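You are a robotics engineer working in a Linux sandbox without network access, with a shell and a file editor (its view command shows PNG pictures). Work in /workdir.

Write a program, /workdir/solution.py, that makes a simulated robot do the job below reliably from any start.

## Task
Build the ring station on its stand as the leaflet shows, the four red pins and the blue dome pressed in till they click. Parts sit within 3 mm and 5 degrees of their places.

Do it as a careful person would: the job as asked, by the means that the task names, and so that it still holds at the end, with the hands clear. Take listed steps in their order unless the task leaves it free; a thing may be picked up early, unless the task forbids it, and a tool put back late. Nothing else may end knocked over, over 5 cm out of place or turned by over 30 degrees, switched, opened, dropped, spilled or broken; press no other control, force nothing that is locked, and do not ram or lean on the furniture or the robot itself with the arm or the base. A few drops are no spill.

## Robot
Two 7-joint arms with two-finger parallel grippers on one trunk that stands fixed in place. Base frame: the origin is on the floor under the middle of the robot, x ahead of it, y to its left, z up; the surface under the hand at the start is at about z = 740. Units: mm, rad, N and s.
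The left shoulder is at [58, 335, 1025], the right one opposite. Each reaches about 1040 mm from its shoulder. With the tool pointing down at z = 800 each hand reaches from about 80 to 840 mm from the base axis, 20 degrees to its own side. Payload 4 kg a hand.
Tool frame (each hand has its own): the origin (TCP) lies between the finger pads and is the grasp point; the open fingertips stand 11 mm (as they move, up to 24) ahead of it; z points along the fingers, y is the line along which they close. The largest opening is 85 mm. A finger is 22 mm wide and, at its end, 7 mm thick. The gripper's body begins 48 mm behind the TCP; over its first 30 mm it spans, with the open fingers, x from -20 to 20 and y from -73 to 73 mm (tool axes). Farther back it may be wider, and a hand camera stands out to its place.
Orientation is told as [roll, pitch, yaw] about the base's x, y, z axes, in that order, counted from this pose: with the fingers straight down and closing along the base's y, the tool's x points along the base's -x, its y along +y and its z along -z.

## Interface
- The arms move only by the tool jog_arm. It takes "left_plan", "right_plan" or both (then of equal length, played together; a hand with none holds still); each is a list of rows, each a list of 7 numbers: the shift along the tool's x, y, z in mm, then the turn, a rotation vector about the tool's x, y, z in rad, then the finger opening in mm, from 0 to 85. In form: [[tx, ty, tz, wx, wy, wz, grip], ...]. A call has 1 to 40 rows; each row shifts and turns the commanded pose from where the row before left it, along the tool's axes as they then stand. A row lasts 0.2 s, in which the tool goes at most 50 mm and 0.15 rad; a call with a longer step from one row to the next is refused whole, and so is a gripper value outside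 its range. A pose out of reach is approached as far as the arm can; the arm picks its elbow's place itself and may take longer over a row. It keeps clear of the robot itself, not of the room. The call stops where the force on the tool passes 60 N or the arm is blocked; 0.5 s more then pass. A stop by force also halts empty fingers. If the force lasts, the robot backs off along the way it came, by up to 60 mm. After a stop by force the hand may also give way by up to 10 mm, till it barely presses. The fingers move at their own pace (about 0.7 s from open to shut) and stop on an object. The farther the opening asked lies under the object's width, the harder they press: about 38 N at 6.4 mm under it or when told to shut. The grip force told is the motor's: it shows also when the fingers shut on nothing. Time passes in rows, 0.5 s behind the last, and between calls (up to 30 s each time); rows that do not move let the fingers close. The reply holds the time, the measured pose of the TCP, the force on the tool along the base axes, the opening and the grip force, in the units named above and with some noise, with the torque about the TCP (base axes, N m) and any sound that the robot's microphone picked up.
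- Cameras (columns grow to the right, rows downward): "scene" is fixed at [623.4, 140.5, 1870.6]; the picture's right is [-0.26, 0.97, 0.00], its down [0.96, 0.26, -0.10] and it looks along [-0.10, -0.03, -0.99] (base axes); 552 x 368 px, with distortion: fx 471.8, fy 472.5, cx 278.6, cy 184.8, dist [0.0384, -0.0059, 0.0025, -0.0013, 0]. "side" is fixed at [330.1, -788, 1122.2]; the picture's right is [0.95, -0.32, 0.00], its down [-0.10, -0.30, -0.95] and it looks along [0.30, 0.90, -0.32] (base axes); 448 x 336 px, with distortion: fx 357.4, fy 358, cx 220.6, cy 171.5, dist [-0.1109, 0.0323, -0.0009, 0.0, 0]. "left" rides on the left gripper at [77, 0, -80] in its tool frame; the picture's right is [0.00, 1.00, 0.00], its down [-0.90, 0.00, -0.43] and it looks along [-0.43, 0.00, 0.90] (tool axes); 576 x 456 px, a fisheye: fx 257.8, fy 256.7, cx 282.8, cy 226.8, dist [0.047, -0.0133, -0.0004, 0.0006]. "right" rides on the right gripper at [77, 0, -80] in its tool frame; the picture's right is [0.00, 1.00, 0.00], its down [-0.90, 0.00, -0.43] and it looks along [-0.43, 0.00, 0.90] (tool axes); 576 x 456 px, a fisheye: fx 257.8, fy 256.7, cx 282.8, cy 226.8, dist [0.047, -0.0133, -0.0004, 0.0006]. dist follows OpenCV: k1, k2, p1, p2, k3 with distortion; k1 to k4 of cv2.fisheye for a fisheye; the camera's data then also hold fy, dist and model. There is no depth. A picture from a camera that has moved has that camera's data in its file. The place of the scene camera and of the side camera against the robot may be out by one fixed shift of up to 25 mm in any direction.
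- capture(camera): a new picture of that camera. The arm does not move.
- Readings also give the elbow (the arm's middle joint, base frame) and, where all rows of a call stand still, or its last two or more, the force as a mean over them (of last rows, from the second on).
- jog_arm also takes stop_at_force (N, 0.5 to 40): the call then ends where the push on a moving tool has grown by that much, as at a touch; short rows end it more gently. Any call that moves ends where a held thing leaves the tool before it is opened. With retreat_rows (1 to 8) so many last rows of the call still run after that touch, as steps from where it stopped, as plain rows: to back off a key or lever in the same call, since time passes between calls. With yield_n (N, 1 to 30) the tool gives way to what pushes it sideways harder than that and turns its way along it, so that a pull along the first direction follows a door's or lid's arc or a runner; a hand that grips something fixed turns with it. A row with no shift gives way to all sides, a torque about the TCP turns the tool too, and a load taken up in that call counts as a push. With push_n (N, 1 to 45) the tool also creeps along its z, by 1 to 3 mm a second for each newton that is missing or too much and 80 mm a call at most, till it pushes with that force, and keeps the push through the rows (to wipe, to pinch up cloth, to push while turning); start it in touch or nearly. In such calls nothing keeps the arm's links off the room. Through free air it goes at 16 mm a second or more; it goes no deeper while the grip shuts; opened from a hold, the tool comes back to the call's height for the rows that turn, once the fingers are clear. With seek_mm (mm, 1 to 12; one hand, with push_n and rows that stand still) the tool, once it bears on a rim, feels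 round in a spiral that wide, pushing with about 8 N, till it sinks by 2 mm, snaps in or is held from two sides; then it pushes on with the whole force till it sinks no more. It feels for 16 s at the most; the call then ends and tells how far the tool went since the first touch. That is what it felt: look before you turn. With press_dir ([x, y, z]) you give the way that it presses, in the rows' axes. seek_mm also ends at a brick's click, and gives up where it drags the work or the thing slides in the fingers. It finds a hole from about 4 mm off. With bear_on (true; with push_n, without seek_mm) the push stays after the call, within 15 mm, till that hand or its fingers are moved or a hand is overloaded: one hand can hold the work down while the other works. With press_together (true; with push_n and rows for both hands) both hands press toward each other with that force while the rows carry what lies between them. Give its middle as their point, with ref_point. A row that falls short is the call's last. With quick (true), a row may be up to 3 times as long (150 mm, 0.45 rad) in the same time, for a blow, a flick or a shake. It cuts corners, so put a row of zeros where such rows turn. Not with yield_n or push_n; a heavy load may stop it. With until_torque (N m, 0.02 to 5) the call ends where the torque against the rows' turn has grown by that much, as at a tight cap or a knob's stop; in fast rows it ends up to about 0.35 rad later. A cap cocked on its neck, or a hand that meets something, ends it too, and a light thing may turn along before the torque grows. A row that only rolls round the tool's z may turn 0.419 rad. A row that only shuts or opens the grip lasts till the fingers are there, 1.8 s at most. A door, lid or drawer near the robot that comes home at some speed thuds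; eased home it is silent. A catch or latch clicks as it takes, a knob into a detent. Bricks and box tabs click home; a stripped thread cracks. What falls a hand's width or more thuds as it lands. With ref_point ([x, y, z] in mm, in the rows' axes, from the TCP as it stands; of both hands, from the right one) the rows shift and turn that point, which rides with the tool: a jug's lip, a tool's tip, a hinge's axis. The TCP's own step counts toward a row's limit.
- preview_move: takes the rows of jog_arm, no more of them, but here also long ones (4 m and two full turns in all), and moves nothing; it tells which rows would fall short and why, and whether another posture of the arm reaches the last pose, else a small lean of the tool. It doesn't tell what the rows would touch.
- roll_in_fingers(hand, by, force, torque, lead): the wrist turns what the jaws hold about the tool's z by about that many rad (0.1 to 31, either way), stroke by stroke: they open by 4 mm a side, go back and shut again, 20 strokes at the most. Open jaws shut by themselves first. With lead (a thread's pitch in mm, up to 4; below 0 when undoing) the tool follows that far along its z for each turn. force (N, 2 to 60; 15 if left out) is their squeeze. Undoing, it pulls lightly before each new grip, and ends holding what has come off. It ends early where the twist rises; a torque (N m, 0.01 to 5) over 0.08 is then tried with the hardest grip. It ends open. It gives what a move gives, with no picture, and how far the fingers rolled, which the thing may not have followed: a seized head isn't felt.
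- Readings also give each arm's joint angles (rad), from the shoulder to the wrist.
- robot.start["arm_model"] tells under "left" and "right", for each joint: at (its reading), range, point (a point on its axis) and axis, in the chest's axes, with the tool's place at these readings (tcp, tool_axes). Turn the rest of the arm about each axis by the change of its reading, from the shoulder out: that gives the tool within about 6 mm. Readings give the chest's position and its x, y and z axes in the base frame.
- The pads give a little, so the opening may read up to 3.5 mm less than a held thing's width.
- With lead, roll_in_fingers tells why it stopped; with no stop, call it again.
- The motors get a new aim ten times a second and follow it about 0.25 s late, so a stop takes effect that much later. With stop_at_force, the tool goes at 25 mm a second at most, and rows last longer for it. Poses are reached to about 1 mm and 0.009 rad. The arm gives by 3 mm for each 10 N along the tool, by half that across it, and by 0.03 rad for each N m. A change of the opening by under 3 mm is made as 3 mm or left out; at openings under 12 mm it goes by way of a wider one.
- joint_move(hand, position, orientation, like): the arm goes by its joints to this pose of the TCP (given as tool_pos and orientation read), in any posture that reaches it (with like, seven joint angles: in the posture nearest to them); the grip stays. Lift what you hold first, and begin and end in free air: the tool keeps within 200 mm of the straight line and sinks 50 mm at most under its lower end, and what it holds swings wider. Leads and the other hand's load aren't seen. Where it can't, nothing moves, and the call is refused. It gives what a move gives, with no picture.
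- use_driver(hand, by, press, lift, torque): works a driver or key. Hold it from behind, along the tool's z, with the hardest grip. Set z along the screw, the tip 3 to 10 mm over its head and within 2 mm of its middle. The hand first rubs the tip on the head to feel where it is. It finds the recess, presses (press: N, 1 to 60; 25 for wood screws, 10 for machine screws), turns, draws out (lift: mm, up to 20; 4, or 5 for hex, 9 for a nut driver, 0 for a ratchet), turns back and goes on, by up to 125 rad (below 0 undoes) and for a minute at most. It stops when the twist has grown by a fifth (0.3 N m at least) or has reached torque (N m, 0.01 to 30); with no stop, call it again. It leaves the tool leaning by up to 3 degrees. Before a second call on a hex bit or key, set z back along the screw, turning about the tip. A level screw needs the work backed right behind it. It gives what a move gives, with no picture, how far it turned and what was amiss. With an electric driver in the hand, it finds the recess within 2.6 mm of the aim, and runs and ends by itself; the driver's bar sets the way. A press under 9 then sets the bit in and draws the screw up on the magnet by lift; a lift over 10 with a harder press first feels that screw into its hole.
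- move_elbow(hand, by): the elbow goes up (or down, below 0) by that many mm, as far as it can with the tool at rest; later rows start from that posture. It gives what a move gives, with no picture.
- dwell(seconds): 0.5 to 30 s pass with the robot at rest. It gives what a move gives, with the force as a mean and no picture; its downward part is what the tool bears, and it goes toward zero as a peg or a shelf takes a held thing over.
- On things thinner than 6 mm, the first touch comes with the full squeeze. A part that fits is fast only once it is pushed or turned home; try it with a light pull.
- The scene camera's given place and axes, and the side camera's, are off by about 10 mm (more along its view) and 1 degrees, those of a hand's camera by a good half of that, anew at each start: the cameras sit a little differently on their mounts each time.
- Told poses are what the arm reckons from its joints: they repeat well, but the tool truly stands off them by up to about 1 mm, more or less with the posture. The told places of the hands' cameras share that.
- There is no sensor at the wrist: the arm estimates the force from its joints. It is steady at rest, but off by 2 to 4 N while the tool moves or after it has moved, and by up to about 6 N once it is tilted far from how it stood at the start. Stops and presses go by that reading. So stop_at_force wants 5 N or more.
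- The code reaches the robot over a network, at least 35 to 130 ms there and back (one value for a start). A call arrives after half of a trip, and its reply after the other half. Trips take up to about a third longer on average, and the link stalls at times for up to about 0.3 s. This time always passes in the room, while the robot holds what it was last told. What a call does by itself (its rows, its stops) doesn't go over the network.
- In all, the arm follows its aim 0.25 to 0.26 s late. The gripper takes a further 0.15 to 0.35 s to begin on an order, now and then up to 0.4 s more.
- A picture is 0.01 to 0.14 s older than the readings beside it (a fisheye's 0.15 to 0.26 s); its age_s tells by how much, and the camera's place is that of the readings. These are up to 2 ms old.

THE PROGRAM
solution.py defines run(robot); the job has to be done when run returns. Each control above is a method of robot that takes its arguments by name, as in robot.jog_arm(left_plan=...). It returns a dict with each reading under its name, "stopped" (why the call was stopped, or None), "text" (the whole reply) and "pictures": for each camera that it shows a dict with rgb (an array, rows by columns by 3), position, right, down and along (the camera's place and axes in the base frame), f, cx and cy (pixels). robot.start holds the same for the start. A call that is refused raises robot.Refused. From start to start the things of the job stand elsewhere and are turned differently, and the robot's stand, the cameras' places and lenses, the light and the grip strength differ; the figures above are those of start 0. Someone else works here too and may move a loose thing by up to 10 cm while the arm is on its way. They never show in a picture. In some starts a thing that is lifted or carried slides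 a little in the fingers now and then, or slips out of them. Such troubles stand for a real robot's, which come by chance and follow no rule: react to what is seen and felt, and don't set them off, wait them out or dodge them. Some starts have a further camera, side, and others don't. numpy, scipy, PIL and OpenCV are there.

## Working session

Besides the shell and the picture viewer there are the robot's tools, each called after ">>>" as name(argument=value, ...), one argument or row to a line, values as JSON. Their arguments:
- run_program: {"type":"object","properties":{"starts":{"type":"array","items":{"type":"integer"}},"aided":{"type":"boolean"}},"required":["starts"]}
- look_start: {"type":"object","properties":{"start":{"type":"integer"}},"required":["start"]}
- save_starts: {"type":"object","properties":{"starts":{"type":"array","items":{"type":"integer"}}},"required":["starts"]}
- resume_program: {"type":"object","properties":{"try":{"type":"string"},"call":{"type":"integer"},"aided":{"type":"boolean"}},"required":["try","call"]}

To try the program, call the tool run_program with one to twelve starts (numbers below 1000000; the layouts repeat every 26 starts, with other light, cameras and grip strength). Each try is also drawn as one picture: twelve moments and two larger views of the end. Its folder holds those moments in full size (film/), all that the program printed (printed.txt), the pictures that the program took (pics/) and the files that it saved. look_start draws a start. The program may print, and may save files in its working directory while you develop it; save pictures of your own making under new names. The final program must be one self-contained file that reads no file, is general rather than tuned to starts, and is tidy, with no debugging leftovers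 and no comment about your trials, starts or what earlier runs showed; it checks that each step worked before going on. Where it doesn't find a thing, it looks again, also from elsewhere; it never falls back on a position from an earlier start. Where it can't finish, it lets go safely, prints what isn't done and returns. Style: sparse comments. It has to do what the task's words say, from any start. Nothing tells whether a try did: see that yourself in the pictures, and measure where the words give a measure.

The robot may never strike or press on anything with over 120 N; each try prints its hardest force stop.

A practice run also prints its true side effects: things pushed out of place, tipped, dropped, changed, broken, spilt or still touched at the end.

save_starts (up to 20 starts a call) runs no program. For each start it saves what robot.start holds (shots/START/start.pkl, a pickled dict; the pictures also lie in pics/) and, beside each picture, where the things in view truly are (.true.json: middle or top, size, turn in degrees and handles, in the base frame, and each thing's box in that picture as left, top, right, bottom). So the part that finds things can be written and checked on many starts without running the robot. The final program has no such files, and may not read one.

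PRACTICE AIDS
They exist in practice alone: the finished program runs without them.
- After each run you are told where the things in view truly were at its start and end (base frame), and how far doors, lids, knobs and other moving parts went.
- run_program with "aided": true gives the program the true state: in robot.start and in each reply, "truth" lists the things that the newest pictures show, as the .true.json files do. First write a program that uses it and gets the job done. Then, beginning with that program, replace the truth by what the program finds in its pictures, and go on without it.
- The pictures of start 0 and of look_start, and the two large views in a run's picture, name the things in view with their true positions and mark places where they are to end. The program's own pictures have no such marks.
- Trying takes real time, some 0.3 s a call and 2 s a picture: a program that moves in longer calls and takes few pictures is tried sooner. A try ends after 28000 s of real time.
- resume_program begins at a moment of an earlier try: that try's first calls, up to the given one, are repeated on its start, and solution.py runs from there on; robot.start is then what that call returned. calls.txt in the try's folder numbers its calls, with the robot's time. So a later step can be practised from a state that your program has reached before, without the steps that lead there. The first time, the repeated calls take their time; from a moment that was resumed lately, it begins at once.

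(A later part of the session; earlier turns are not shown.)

>>> run_program(
  starts=[187,188,189,190,191,192,193,194,195,196],
)

```text
start 187: the program ran to its end; ended at 1069 s after 632 calls; force stops 0; side effects: none; picture: runs/042_start187/film.png
truly, at the start (base frame, mm): grey curved beam middle [499.0, 257.0, 752.0], turned -34.0 degrees; white curved beam middle [657.0, -273.0, 756.0], turned -87.0 degrees; grey curved beam middle [515.0, -78.0, 751.0], turned 83.0 degrees; white curved beam middle [634.0, -432.0, 753.0], turned -7.0 degrees; grey curved beam middle [497.0, 98.0, 752.0], turned -39.0 degrees; white curved beam middle [541.0, -261.0, 756.0], turned 116.0 degrees; grey curved beam middle [724.0, 137.0, 755.0], turned -179.0 degrees; white curved beam middle [782.0, -228.0, 756.0], turned 93.0 degrees; spoke cross middle [730.0, 372.0, 756.0], turned -99.0 degrees; striped drum middle [645.0, 227.0, 762.0], turned 60.0 degrees; red pin middle [738.0, -423.0, 751.0], turned -148.0 degrees; red pin middle [877.0, -262.0, 747.0], turned -21.0 degrees; red pin middle [810.0, -410.0, 756.0], turned -126.0 degrees; red pin middle [839.0, -355.0, 747.0], turned 4.0 degrees; blue dome middle [651.0, -160.0, 760.0], turned 46.0 degrees; ring stand middle [673.0, 0.0, 788.0], turned -90.0 degrees
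truly, at the end (base frame, mm): grey curved beam middle [722.0, -48.0, 787.0], turned -134.0 degrees; white curved beam middle [674.0, -69.0, 801.0], turned -179.0 degrees; grey curved beam middle [721.0, 50.0, 787.0], turned -45.0 degrees; white curved beam middle [604.0, -1.0, 801.0], turned 91.0 degrees; grey curved beam middle [623.0, 49.0, 787.0], turned 46.0 degrees; white curved beam middle [672.0, 70.0, 801.0], turned 1.0 degrees; grey curved beam middle [624.0, -49.0, 787.0], turned 136.0 degrees; white curved beam middle [742.0, 2.0, 801.0], turned -89.0 degrees; spoke cross middle [673.0, 1.0, 788.0], turned -179.0 degrees; striped drum middle [673.0, 1.0, 807.0], turned 59.0 degrees; red pin middle [607.0, -45.0, 796.0], turned -44.0 degrees; red pin middle [718.0, -65.0, 796.0], turned -105.0 degrees; red pin middle [738.0, 46.0, 796.0], turned 147.0 degrees; red pin middle [627.0, 66.0, 796.0], turned 20.0 degrees; blue dome middle [673.0, 1.0, 831.0], turned 71.0 degrees
Trying again, as the grey beam does not lie as expected.

start 188: the program ran to its end; ended at 1083 s after 606 calls; force stops 0; side effects: none; picture: runs/042_start188/film.png
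truly, at the start (base frame, mm): grey curved beam middle [486.0, 311.0, 755.0], turned -2.0 degrees; white curved beam middle [608.0, -365.0, 756.0], turned 85.0 degrees; grey curved beam middle [456.0, 113.0, 751.0], turned 64.0 degrees; white curved beam middle [414.0, -116.0, 747.0], turned -111.0 degrees; grey curved beam middle [635.0, 225.0, 755.0], turned -103.0 degrees; white curved beam middle [667.0, -143.0, 756.0], turned -89.0 degrees; grey curved beam middle [731.0, 243.0, 755.0], turned -93.0 degrees; white curved beam middle [851.0, -241.0, 747.0], turned -178.0 degrees; spoke cross middle [699.0, 505.0, 753.0], turned -149.0 degrees; striped drum middle [543.0, 464.0, 762.0], turned 93.0 degrees; red pin middle [670.0, -361.0, 756.0], turned 41.0 degrees; red pin middle [825.0, -411.0, 747.0], turned -35.0 degrees; red pin middle [530.0, -187.0, 756.0], turned -156.0 degrees; red pin middle [744.0, -376.0, 756.0], turned -104.0 degrees; blue dome middle [540.0, -279.0, 760.0], turned -110.0 degrees; project board middle [628.0, 50.0, 762.0], turned -90.0 degrees
truly, at the end (base frame, mm): grey curved beam middle [672.0, 98.0, 787.0], turned -45.0 degrees; white curved beam middle [553.0, 50.0, 801.0], turned 90.0 degrees; grey curved beam middle [671.0, 0.0, 787.0], turned -135.0 degrees; white curved beam middle [623.0, -20.0, 801.0], turned 180.0 degrees; grey curved beam middle [573.0, 0.0, 787.0], turned 134.0 degrees; white curved beam middle [623.0, 119.0, 801.0], turned 0.0 degrees; grey curved beam middle [574.0, 99.0, 787.0], turned 45.0 degrees; white curved beam middle [692.0, 49.0, 801.0], turned -90.0 degrees; spoke cross middle [623.0, 49.0, 788.0], turned 180.0 degrees; striped drum middle [622.0, 50.0, 807.0], turned 47.0 degrees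; red pin middle [689.0, 94.0, 796.0], turned -154.0 degrees; red pin middle [556.0, 5.0, 796.0], turned -55.0 degrees; red pin middle [578.0, 116.0, 796.0], turned 45.0 degrees; red pin middle [667.0, -17.0, 796.0], turned 172.0 degrees; blue dome middle [623.0, 49.0, 831.0], turned -62.0 degrees
Trying again, as the fingers met something at the grey beam.
Trying again, as the red pin slipped out of the fingers.

start 189: the program ran to its end; ended at 863 s after 544 calls; force stops 0; side effects: none; picture: runs/042_start189/film.png
truly, at the start (base frame, mm): grey curved beam middle [493.0, 240.0, 755.0], turned 9.0 degrees; white curved beam middle [539.0, -95.0, 756.0], turned -87.0 degrees; grey curved beam middle [704.0, 305.0, 755.0], turned -149.0 degrees; white curved beam middle [603.0, -90.0, 756.0], turned -92.0 degrees; grey curved beam middle [607.0, 468.0, 755.0], turned 102.0 degrees; white curved beam middle [711.0, -91.0, 756.0], turned -63.0 degrees; grey curved beam middle [429.0, 142.0, 751.0], turned 152.0 degrees; white curved beam middle [628.0, -337.0, 754.0], turned 42.0 degrees; spoke cross middle [730.0, 465.0, 756.0], turned 5.0 degrees; striped drum middle [469.0, 438.0, 759.0], turned -179.0 degrees; red pin middle [496.0, -164.0, 756.0], turned 114.0 degrees; red pin middle [624.0, -197.0, 756.0], turned -155.0 degrees; red pin middle [757.0, -333.0, 747.0], turned -65.0 degrees; red pin middle [757.0, -230.0, 756.0], turned -170.0 degrees; blue dome middle [434.0, 23.0, 751.0], turned 67.0 degrees; project board middle [628.0, 100.0, 762.0], turned -90.0 degrees
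truly, at the end (base frame, mm): grey curved beam middle [671.0, 149.0, 787.0], turned -45.0 degrees; white curved beam middle [622.0, 169.0, 801.0], turned 0.0 degrees; grey curved beam middle [574.0, 50.0, 787.0], turned 135.0 degrees; white curved beam middle [622.0, 30.0, 801.0], turned -180.0 degrees; grey curved beam middle [672.0, 51.0, 787.0], turned -135.0 degrees; white curved beam middle [553.0, 99.0, 801.0], turned 90.0 degrees; grey curved beam middle [573.0, 148.0, 787.0], turned 45.0 degrees; white curved beam middle [692.0, 100.0, 801.0], turned -90.0 degrees; spoke cross middle [622.0, 99.0, 788.0], turned -89.0 degrees; striped drum middle [622.0, 99.0, 807.0], turned 87.0 degrees; red pin middle [688.0, 144.0, 796.0], turned 146.0 degrees; red pin middle [556.0, 54.0, 796.0], turned -70.0 degrees; red pin middle [667.0, 33.0, 796.0], turned 125.0 degrees; red pin middle [577.0, 165.0, 796.0], turned -161.0 degrees; blue dome middle [622.0, 99.0, 831.0], turned 76.0 degrees
Trying again, as the red pin slipped out of the fingers.
Trying again, as the spoke cross does not lie as expected.

start 190: the program ran to its end; ended at 1002 s after 593 calls; force stops 0; side effects: none; picture: runs/042_start190/film.png
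truly, at the start (base frame, mm): grey curved beam middle [464.0, 198.0, 746.0], turned -37.0 degrees; white curved beam middle [570.0, -271.0, 756.0], turned -136.0 degrees; grey curved beam middle [653.0, 294.0, 755.0], turned -92.0 degrees; white curved beam middle [653.0, -90.0, 756.0], turned -92.0 degrees; grey curved beam middle [520.0, 449.0, 754.0], turned -114.0 degrees; white curved beam middle [717.0, -93.0, 756.0], turned -89.0 degrees; grey curved beam middle [781.0, 293.0, 755.0], turned -93.0 degrees; white curved beam middle [852.0, -253.0, 753.0], turned -135.0 degrees; spoke cross middle [655.0, 495.0, 756.0], turned -180.0 degrees; striped drum middle [514.0, 348.0, 758.0], turned -163.0 degrees; red pin middle [768.0, -75.0, 756.0], turned 141.0 degrees; red pin middle [504.0, -78.0, 747.0], turned -154.0 degrees; red pin middle [671.0, -340.0, 747.0], turned -36.0 degrees; red pin middle [837.0, -163.0, 747.0], turned -3.0 degrees; blue dome middle [751.0, -348.0, 751.0], turned -154.0 degrees; ring stand middle [673.0, 100.0, 788.0], turned -90.0 degrees
truly, at the end (base frame, mm): grey curved beam middle [723.0, 149.0, 787.0], turned -45.0 degrees; white curved beam middle [605.0, 100.0, 801.0], turned 90.0 degrees; grey curved beam middle [625.0, 51.0, 787.0], turned 135.0 degrees; white curved beam middle [674.0, 31.0, 801.0], turned 180.0 degrees; grey curved beam middle [625.0, 150.0, 787.0], turned 45.0 degrees; white curved beam middle [743.0, 100.0, 801.0], turned -90.0 degrees; grey curved beam middle [723.0, 51.0, 787.0], turned -135.0 degrees; white curved beam middle [674.0, 170.0, 801.0], turned 0.0 degrees; spoke cross middle [674.0, 100.0, 788.0], turned 90.0 degrees; striped drum middle [675.0, 101.0, 807.0], turned -119.0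 degrees; red pin middle [719.0, 34.0, 796.0], turned 119.0 degrees; red pin middle [740.0, 145.0, 796.0], turned 121.0 degrees; red pin middle [608.0, 56.0, 796.0], turned -72.0 degrees; red pin middle [629.0, 167.0, 796.0], turned 113.0 degrees; blue dome middle [674.0, 100.0, 831.0], turned -180.0 degrees

start 191: the program ran to its end; ended at 1091 s after 612 calls; force stops 0; side effects: none; picture: runs/042_start191/film.png
truly, at the start (base frame, mm): grey curved beam middle [315.0, 44.0, 746.0], turned -120.0 degrees; white curved beam middle [444.0, -253.0, 753.0], turned -5.0 degrees; grey curved beam middle [603.0, 144.0, 755.0], turned -92.0 degrees; white curved beam middle [517.0, -376.0, 756.0], turned -98.0 degrees; grey curved beam middle [516.0, 137.0, 755.0], turned -89.0 degrees; white curved beam middle [586.0, -232.0, 756.0], turned 126.0 degrees; grey curved beam middle [731.0, 143.0, 755.0], turned -93.0 degrees; white curved beam middle [731.0, -241.0, 756.0], turned -93.0 degrees; spoke cross middle [727.0, 332.0, 756.0], turned -47.0 degrees; striped drum middle [534.0, 362.0, 762.0], turned -56.0 degrees; red pin middle [645.0, -413.0, 756.0], turned -120.0 degrees; red pin middle [801.0, -442.0, 747.0], turned 159.0 degrees; red pin middle [660.0, -191.0, 756.0], turned -30.0 degrees; red pin middle [658.0, -500.0, 747.0], turned -111.0 degrees; blue dome middle [595.0, -435.0, 760.0], turned -1.0 degrees; project board middle [628.0, -50.0, 762.0], turned -90.0 degrees
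truly, at the end (base frame, mm): grey curved beam middle [673.0, -100.0, 787.0], turned -135.0 degrees; white curved beam middle [693.0, -51.0, 801.0], turned -90.0 degrees; grey curved beam middle [575.0, -2.0, 787.0], turned 45.0 degrees; white curved beam middle [624.0, 19.0, 801.0], turned 0.0 degrees; grey curved beam middle [575.0, -100.0, 787.0], turned 135.0 degrees; white curved beam middle [624.0, -120.0, 801.0], turned -180.0 degrees; grey curved beam middle [673.0, -2.0, 787.0], turned -45.0 degrees; white curved beam middle [555.0, -51.0, 801.0], turned 90.0 degrees; spoke cross middle [624.0, -51.0, 788.0], turned -90.0 degrees; striped drum middle [624.0, -51.0, 807.0], turned -101.0 degrees; red pin middle [579.0, 15.0, 796.0], turned 136.0 degrees; red pin middle [557.0, -96.0, 796.0], turned -41.0 degrees; red pin middle [669.0, -117.0, 796.0], turned 154.0 degrees; red pin middle [690.0, -6.0, 796.0], turned 179.0 degrees; blue dome middle [624.0, -51.0, 831.0], turned 15.0 degrees
Trying again, as the white beam slipped out of the fingers.

start 192: the program ran to its end; ended at 889 s after 528 calls; force stops 0; side effects: none; picture: runs/042_start192/film.png
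truly, at the start (base frame, mm): grey curved beam middle [583.0, 571.0, 746.0], turned -155.0 degrees; white curved beam middle [664.0, -99.0, 756.0], turned -85.0 degrees; grey curved beam middle [483.0, 83.0, 755.0], turned -99.0 degrees; white curved beam middle [604.0, -176.0, 756.0], turned 86.0 degrees; grey curved beam middle [667.0, 291.0, 755.0], turned -89.0 degrees; white curved beam middle [806.0, -280.0, 753.0], turned 28.0 degrees; grey curved beam middle [731.0, 293.0, 755.0], turned -93.0 degrees; white curved beam middle [731.0, -91.0, 756.0], turned -93.0 degrees; spoke cross middle [753.0, 511.0, 756.0], turned 107.0 degrees; striped drum middle [538.0, 415.0, 762.0], turned 65.0 degrees; red pin middle [468.0, -225.0, 749.0], turned 31.0 degrees; red pin middle [529.0, -140.0, 756.0], turned -129.0 degrees; red pin middle [495.0, -129.0, 756.0], turned 50.0 degrees; red pin middle [743.0, -180.0, 756.0], turned 89.0 degrees; blue dome middle [541.0, -240.0, 760.0], turned 83.0 degrees; ring stand middle [623.0, 100.0, 788.0], turned -90.0 degrees
truly, at the end (base frame, mm): grey curved beam middle [574.0, 51.0, 787.0], turned 135.0 degrees; white curved beam middle [623.0, 31.0, 801.0], turned 180.0 degrees; grey curved beam middle [574.0, 149.0, 787.0], turned 45.0 degrees; white curved beam middle [554.0, 100.0, 801.0], turned 90.0 degrees; grey curved beam middle [673.0, 149.0, 787.0], turned -45.0 degrees; white curved beam middle [623.0, 170.0, 801.0], turned 0.0 degrees; grey curved beam middle [672.0, 51.0, 787.0], turned -135.0 degrees; white curved beam middle [693.0, 100.0, 801.0], turned -90.0 degrees; spoke cross middle [623.0, 100.0, 788.0], turned 90.0 degrees; striped drum middle [623.0, 100.0, 807.0], turned 42.0 degrees;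 red pin middle [690.0, 145.0, 796.0], turned -43.0 degrees; red pin middle [668.0, 34.0, 796.0], turned -83.0 degrees; red pin middle [557.0, 56.0, 796.0], turned -47.0 degrees; red pin middle [579.0, 167.0, 796.0], turned -165.0 degrees; blue dome middle [623.0, 100.0, 831.0], turned 104.0 degrees
Trying again, as the red pin does not lie as expected.

start 193: the program ran to its end; ended at 950 s after 564 calls; force stops 0; side effects: none; picture: runs/042_start193/film.png
truly, at the start (base frame, mm): grey curved beam middle [503.0, 255.0, 755.0], turned 41.0 degrees; white curved beam middle [508.0, -145.0, 756.0], turned 69.0 degrees; grey curved beam middle [412.0, 82.0, 746.0], turned 82.0 degrees; white curved beam middle [559.0, -366.0, 756.0], turned 8.0 degrees; grey curved beam middle [494.0, 448.0, 755.0], turned 88.0 degrees; white curved beam middle [816.0, -314.0, 753.0], turned -15.0 degrees; grey curved beam middle [731.0, 244.0, 755.0], turned -93.0 degrees; white curved beam middle [708.0, -125.0, 756.0], turned 132.0 degrees; spoke cross middle [699.0, 460.0, 756.0], turned -153.0 degrees; striped drum middle [649.0, 324.0, 762.0], turned 95.0 degrees; red pin middle [481.0, -307.0, 752.0], turned 164.0 degrees; red pin middle [594.0, -238.0, 756.0], turned 169.0 degrees; red pin middle [643.0, -349.0, 756.0], turned 100.0 degrees; red pin middle [748.0, -247.0, 756.0], turned -172.0 degrees; blue dome middle [636.0, -440.0, 751.0], turned 171.0 degrees; project board middle [628.0, 50.0, 762.0], turned -90.0 degrees
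truly, at the end (base frame, mm): grey curved beam middle [672.0, 99.0, 787.0], turned -45.0 degrees; white curved beam middle [623.0, -19.0, 801.0], turned 180.0 degrees; grey curved beam middle [574.0, 1.0, 787.0], turned 135.0 degrees; white curved beam middle [554.0, 50.0, 801.0], turned 90.0 degrees; grey curved beam middle [672.0, 1.0, 787.0], turned -135.0 degrees; white curved beam middle [623.0, 119.0, 801.0], turned 0.0 degrees; grey curved beam middle [574.0, 99.0, 787.0], turned 45.0 degrees; white curved beam middle [693.0, 50.0, 801.0], turned -90.0 degrees; spoke cross middle [623.0, 50.0, 788.0], turned -180.0 degrees; striped drum middle [623.0, 50.0, 807.0], turned 74.0 degrees; red pin middle [668.0, -16.0, 796.0], turned -169.0 degrees; red pin middle [557.0, 5.0, 796.0], turned -46.0 degrees; red pin middle [689.0, 95.0, 796.0], turned -177.0 degrees; red pin middle [578.0, 116.0, 796.0], turned 117.0 degrees; blue dome middle [623.0, 50.0, 831.0], turned -143.0 degrees

start 194: the program ran to its end; ended at 928 s after 550 calls; force stops 0; side effects: none; picture: runs/042_start194/film.png
truly, at the start (base frame, mm): grey curved beam middle [505.0, 409.0, 755.0], turned -84.0 degrees; white curved beam middle [469.0, -119.0, 755.0], turned 176.0 degrees; grey curved beam middle [614.0, 282.0, 755.0], turned -89.0 degrees; white curved beam middle [603.0, -140.0, 756.0], turned -92.0 degrees; grey curved beam middle [667.0, 241.0, 755.0], turned -89.0 degrees; white curved beam middle [667.0, -143.0, 756.0], turned -89.0 degrees; grey curved beam middle [765.0, 313.0, 755.0], turned 21.0 degrees; white curved beam middle [530.0, -248.0, 756.0], turned 177.0 degrees; spoke cross middle [625.0, 451.0, 756.0], turned 7.0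 degrees; striped drum middle [497.0, 191.0, 762.0], turned -97.0 degrees; red pin middle [412.0, -46.0, 747.0], turned -67.0 degrees; red pin middle [553.0, -369.0, 752.0], turned -84.0 degrees; red pin middle [753.0, -298.0, 756.0], turned 178.0 degrees; red pin middle [727.0, -399.0, 747.0], turned -97.0 degrees; blue dome middle [844.0, -265.0, 751.0], turned 136.0 degrees; ring stand middle [623.0, 50.0, 788.0], turned -90.0 degrees
truly, at the end (base frame, mm): grey curved beam middle [673.0, 1.0, 787.0], turned -135.0 degrees; white curved beam middle [624.0, 120.0, 801.0], turned 0.0 degrees; grey curved beam middle [575.0, 99.0, 787.0], turned 45.0 degrees; white curved beam middle [694.0, 50.0, 801.0], turned -90.0 degrees; grey curved beam middle [575.0, 1.0, 787.0], turned 135.0 degrees; white curved beam middle [555.0, 50.0, 801.0], turned 90.0 degrees; grey curved beam middle [674.0, 99.0, 787.0], turned -45.0 degrees; white curved beam middle [624.0, -19.0, 801.0], turned 180.0 degrees; spoke cross middle [624.0, 50.0, 788.0], turned -90.0 degrees; striped drum middle [624.0, 50.0, 807.0], turned -97.0 degrees; red pin middle [580.0, 117.0, 796.0], turned 116.0 degrees; red pin middle [558.0, 6.0, 796.0], turned -81.0 degrees; red pin middle [691.0, 95.0, 796.0], turned -153.0 degrees; red pin middle [669.0, -16.0, 796.0], turned 171.0 degrees; blue dome middle [624.0, 50.0, 831.0], turned -179.0 degrees

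start 195: the program ran to its end; ended at 905 s after 567 calls; force stops 0; side effects: none; picture: runs/042_start195/film.png
truly, at the start (base frame, mm): grey curved beam middle [561.0, 233.0, 755.0], turned 101.0 degrees; white curved beam middle [469.0, -26.0, 753.0], turned 91.0 degrees; grey curved beam middle [397.0, 213.0, 746.0], turned -154.0 degrees; white curved beam middle [674.0, -150.0, 756.0], turned 43.0 degrees; grey curved beam middle [398.0, 369.0, 746.0], turned 139.0 degrees; white curved beam middle [814.0, -282.0, 753.0], turned 174.0 degrees; grey curved beam middle [789.0, 311.0, 754.0], turned -11.0 degrees; white curved beam middle [598.0, -298.0, 756.0], turned -53.0 degrees; spoke cross middle [676.0, 526.0, 752.0], turned -162.0 degrees; striped drum middle [663.0, 348.0, 762.0], turned 58.0 degrees; red pin middle [497.0, -110.0, 756.0], turned -42.0 degrees; red pin middle [486.0, -326.0, 756.0], turned -47.0 degrees; red pin middle [519.0, -362.0, 756.0], turned -98.0 degrees; red pin middle [676.0, -365.0, 756.0], turned 98.0 degrees; blue dome middle [613.0, -440.0, 751.0], turned 153.0 degrees; ring stand middle [623.0, 50.0, 788.0], turned -90.0 degrees
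truly, at the end (base frame, mm): grey curved beam middle [573.0, 1.0, 787.0], turned 135.0 degrees; white curved beam middle [622.0, 120.0, 801.0], turned 0.0 degrees; grey curved beam middle [671.0, 99.0, 787.0], turned -45.0 degrees; white curved beam middle [553.0, 50.0, 801.0], turned 90.0 degrees; grey curved beam middle [573.0, 99.0, 787.0], turned 45.0 degrees; white curved beam middle [692.0, 50.0, 801.0], turned -90.0 degrees; grey curved beam middle [671.0, 1.0, 787.0], turned -135.0 degrees; white curved beam middle [622.0, -19.0, 801.0], turned -180.0 degrees; spoke cross middle [622.0, 50.0, 788.0], turned -180.0 degrees; striped drum middle [622.0, 50.0, 807.0], turned 35.0 degrees; red pin middle [667.0, -16.0, 796.0], turned 169.0 degrees; red pin middle [688.0, 95.0, 796.0], turned -154.0 degrees; red pin middle [556.0, 5.0, 796.0], turned -125.0 degrees; red pin middle [577.0, 116.0, 796.0], turned -142.0 degrees; blue dome middle [622.0, 50.0, 831.0], turned -164.0 degrees

start 196: the program ran to its end; ended at 1057 s after 592 calls; force stops 0; side effects: none; picture: runs/042_start196/film.png
truly, at the start (base frame, mm): grey curved beam middle [527.0, 327.0, 755.0], turned 176.0 degrees; white curved beam middle [557.0, -160.0, 756.0], turned 87.0 degrees; grey curved beam middle [632.0, 338.0, 755.0], turned 82.0 degrees; white curved beam middle [532.0, 165.0, 756.0], turned 102.0 degrees; grey curved beam middle [548.0, 501.0, 755.0], turned 79.0 degrees; white curved beam middle [708.0, -78.0, 756.0], turned 165.0 degrees; grey curved beam middle [781.0, 293.0, 755.0], turned -93.0 degrees; white curved beam middle [854.0, -217.0, 753.0], turned -36.0 degrees; spoke cross middle [782.0, 497.0, 756.0], turned -50.0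 degrees; striped drum middle [710.0, 360.0, 762.0], turned -99.0 degrees; red pin middle [492.0, -218.0, 747.0], turned 151.0 degrees; red pin middle [662.0, -231.0, 756.0], turned 108.0 degrees; red pin middle [505.0, -168.0, 747.0], turned -112.0 degrees; red pin middle [635.0, -365.0, 747.0], turned 84.0 degrees; blue dome middle [605.0, -315.0, 760.0], turned 93.0 degrees; project board middle [678.0, 100.0, 762.0], turned -90.0 degrees
truly, at the end (base frame, mm): grey curved beam middle [624.0, 148.0, 787.0], turned 45.0 degrees; white curved beam middle [674.0, 30.0, 801.0], turned -180.0 degrees; grey curved beam middle [625.0, 50.0, 787.0], turned 135.0 degrees; white curved beam middle [674.0, 169.0, 801.0], turned 0.0 degrees; grey curved beam middle [723.0, 148.0, 787.0], turned -45.0 degrees; white curved beam middle [604.0, 99.0, 801.0], turned 90.0 degrees; grey curved beam middle [723.0, 50.0, 787.0], turned -134.0 degrees; white curved beam middle [743.0, 100.0, 801.0], turned -90.0 degrees; spoke cross middle [674.0, 100.0, 788.0], turned -90.0 degrees; striped drum middle [674.0, 99.0, 807.0], turned -121.0 degrees; red pin middle [629.0, 165.0, 796.0], turned -25.0 degrees; red pin middle [740.0, 144.0, 796.0], turned 101.0 degrees; red pin middle [719.0, 33.0, 796.0], turned -145.0 degrees; red pin middle [608.0, 54.0, 796.0], turned -131.0 degrees; blue dome middle [674.0, 99.0, 831.0], turned -65.0 degrees
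Trying again, as the fingers did not get hold of the red pin.
```

```bash
cd /workdir && md5sum solution.py final_v4.py && wc -l solution.py && ls -d runs/042_* && ls runs/$(ls runs | grep '^042_' | head -1) && ls runs/$(ls runs | grep '^042_' | head -1)/film
```

```text
53a0a7d6c089a2b56d8b9f49c72724bf  solution.py
53a0a7d6c089a2b56d8b9f49c72724bf  final_v4.py
1992 solution.py
runs/042_start187
runs/042_start188
runs/042_start189
runs/042_start190
runs/042_start191
runs/042_start192
runs/042_start193
runs/042_start194
runs/042_start195
runs/042_start196
calls.txt
film
film.png
pics
printed.txt
solution.py
00_0s.png
01_49s.png
02_77s.png
03_122s.png
04_184s.png
05_256s.png
06_324s.png
07_450s.png
08_636s.png
09_828s.png
10_922s.png
11_1069s.png
```

```bash
cd /workdir && for d in runs/042_*; do echo "== $d"; cat $d/printed.txt; done; grep -n "open(\|pickle\|DEV\|truth\|imwrite\|imread" solution.py
```

```text
== runs/042_start187
Trying again, as the grey beam does not lie as expected.
== runs/042_start188
Trying again, as the fingers met something at the grey beam.
Trying again, as the red pin slipped out of the fingers.
== runs/042_start189
Trying again, as the red pin slipped out of the fingers.
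Trying again, as the spoke cross does not lie as expected.
== runs/042_start190
== runs/042_start191
Trying again, as the white beam slipped out of the fingers.
== runs/042_start192
Trying again, as the red pin does not lie as expected.
== runs/042_start193
== runs/042_start194
== runs/042_start195
== runs/042_start196
Trying again, as the fingers did not get hold of the red pin.
```

```bash
cd /workdir && python3 -c "
from PIL import Image
import glob
ims=[]
for d in sorted(glob.glob('runs/042_*')):
    f=sorted(glob.glob(d+'/film/*.png'))[-1]
    im=Image.open(f).convert('RGB'); print(d,f,im.size); ims.append(im)
w,h=ims[0].size
s=min(1.0,640/w)
w2,h2=int(w*s),int(h*s)
M=Image.new('RGB',(w2*3,h2*4))
for i,im in enumerate(ims): M.paste(im.resize((w2,h2)),((i%3)*w2,(i//3)*h2))
M.save('/tmp/end042.png'); print(M.size)
"; for d in runs/042_*; do cmp $d/solution.py solution.py && echo same; done
```

```text
runs/042_start187 runs/042_start187/film/11_1069s.png (640, 400)
runs/042_start188 runs/042_start188/film/11_1083s.png (640, 400)
runs/042_start189 runs/042_start189/film/11_863s.png (640, 400)
runs/042_start190 runs/042_start190/film/11_1002s.png (640, 400)
runs/042_start191 runs/042_start191/film/11_1091s.png (640, 400)
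runs/042_start192 runs/042_start192/film/11_889s.png (640, 400)
runs/042_start193 runs/042_start193/film/11_950s.png (640, 400)
runs/042_start194 runs/042_start194/film/11_928s.png (640, 400)
runs/042_start195 runs/042_start195/film/11_905s.png (640, 400)
runs/042_start196 runs/042_start196/film/11_1057s.png (640, 400)
(1920, 1600)
same
same
same
same
same
same
same
same
same
same
```

View /tmp/end042.png

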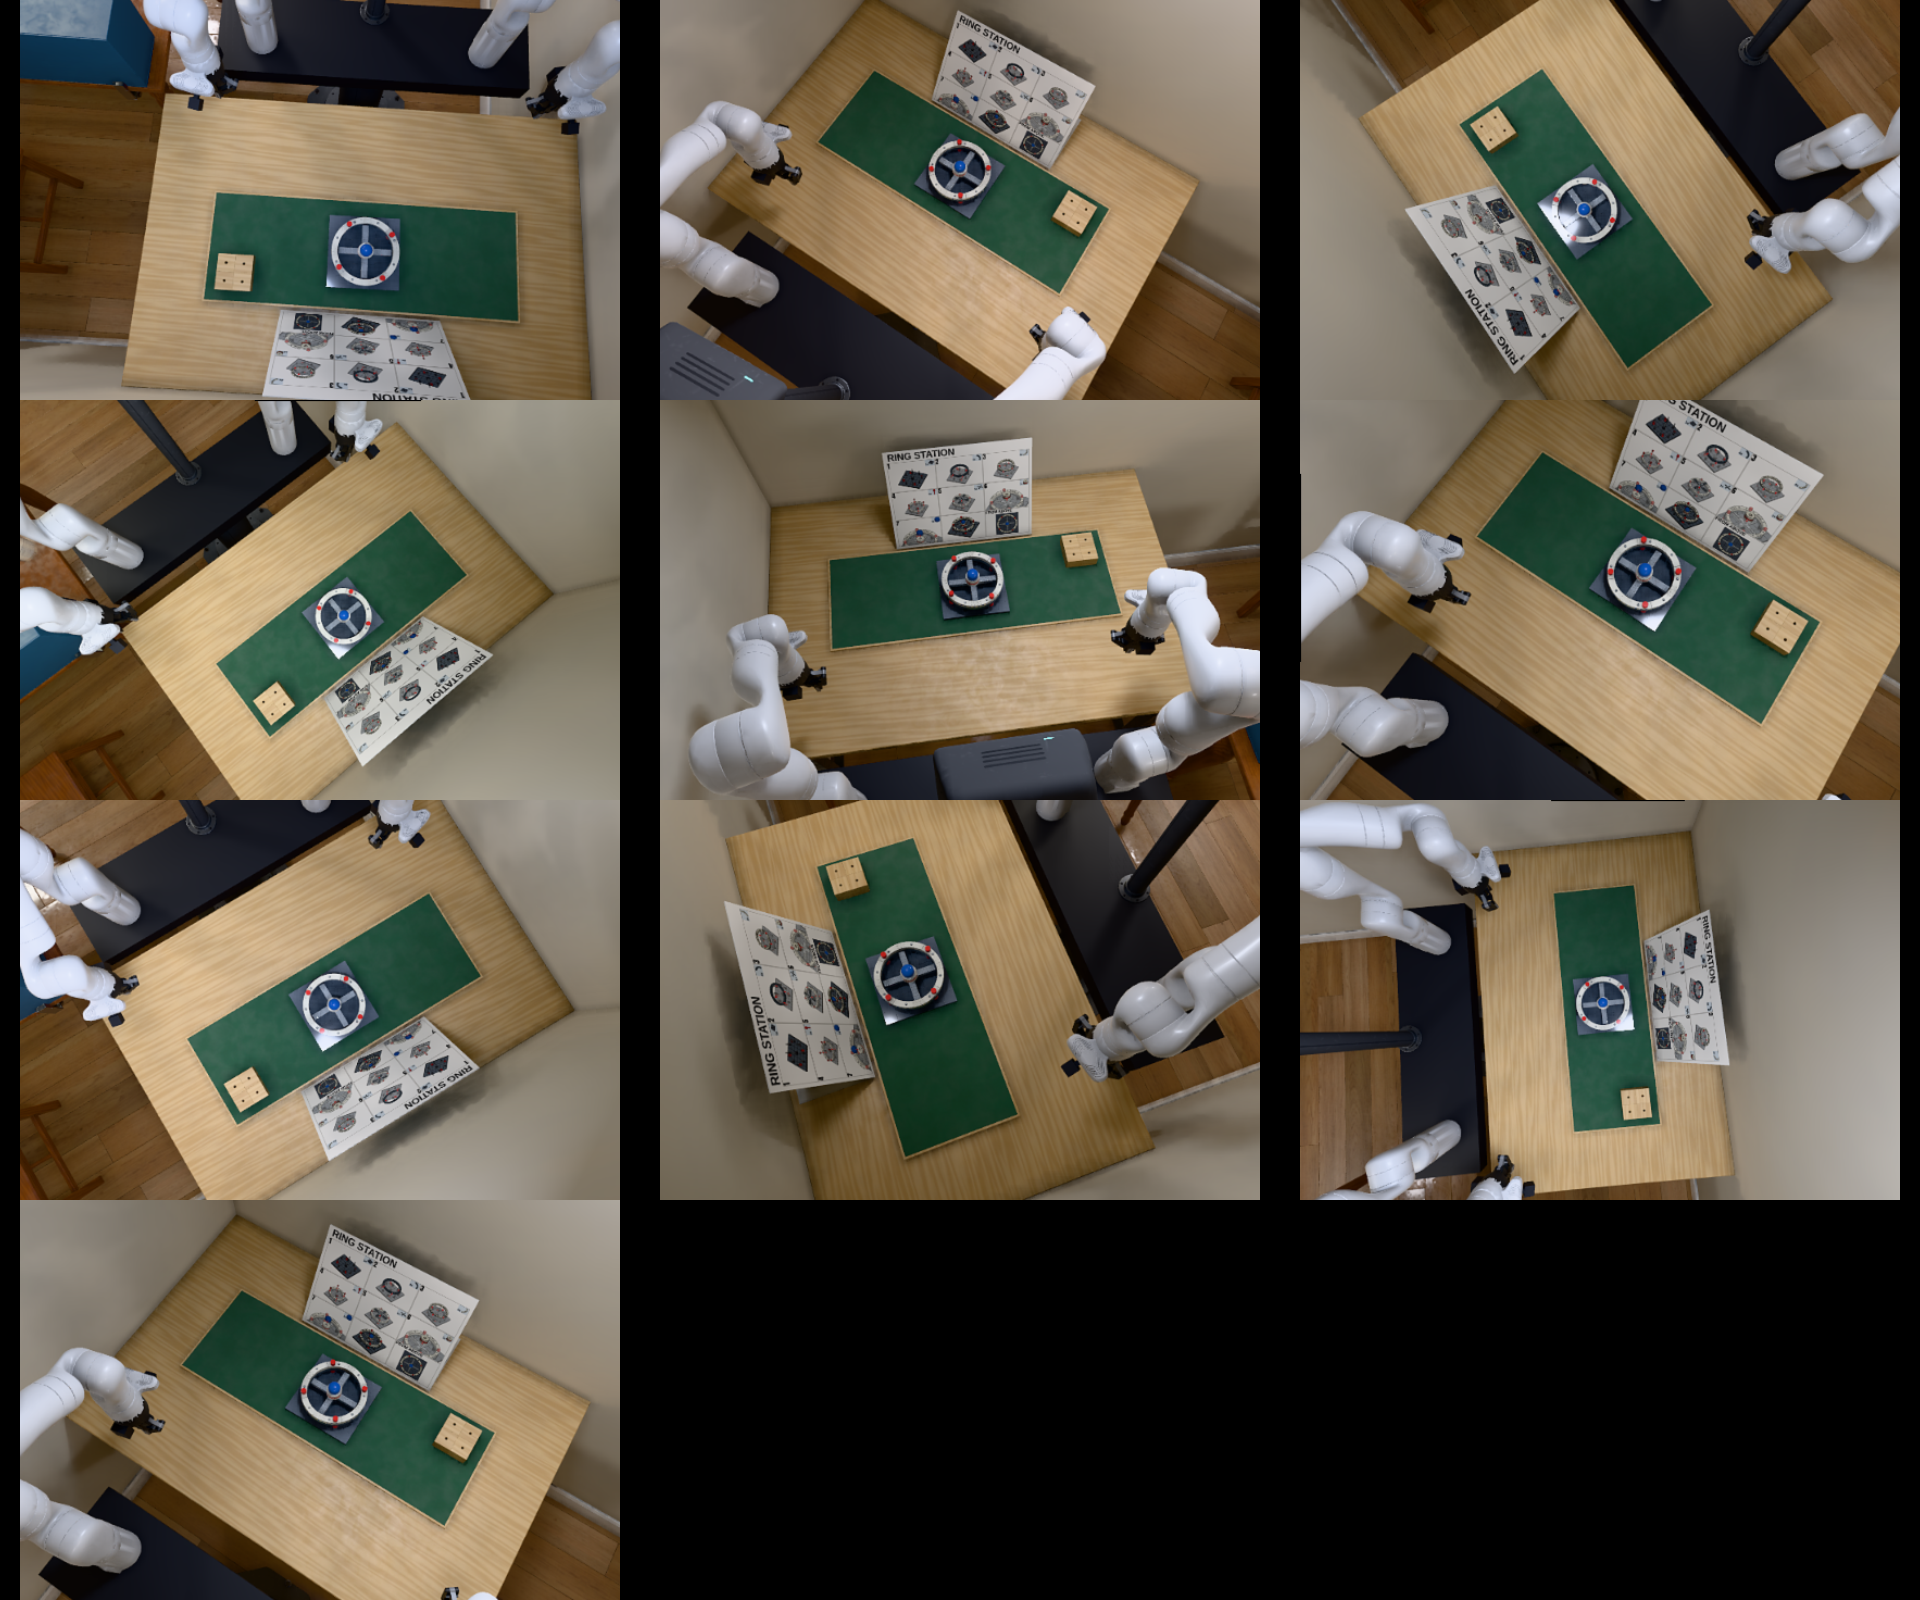

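View /workdir/runs/042_start189/film.png

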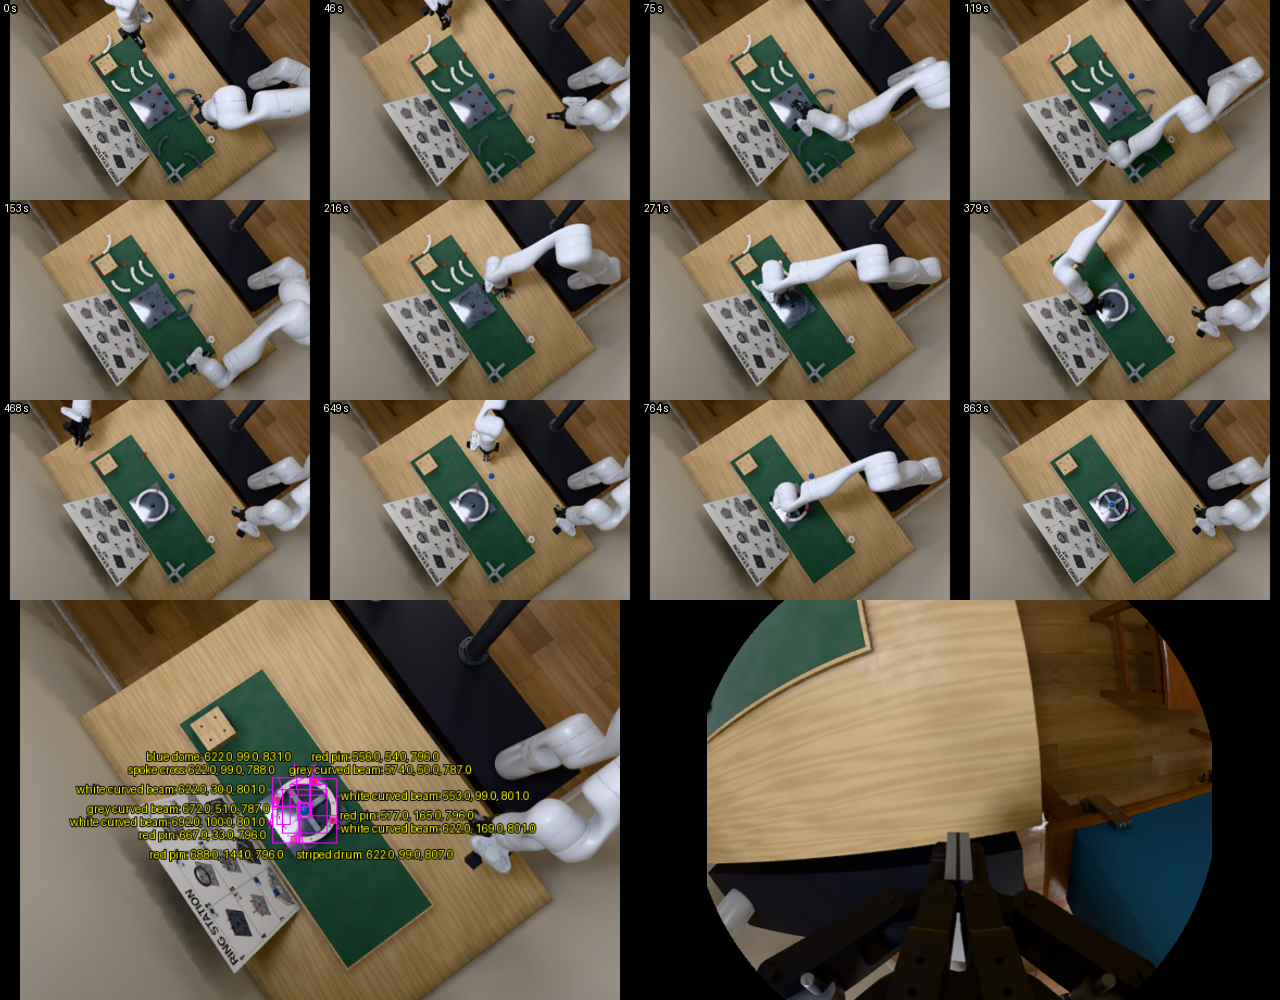

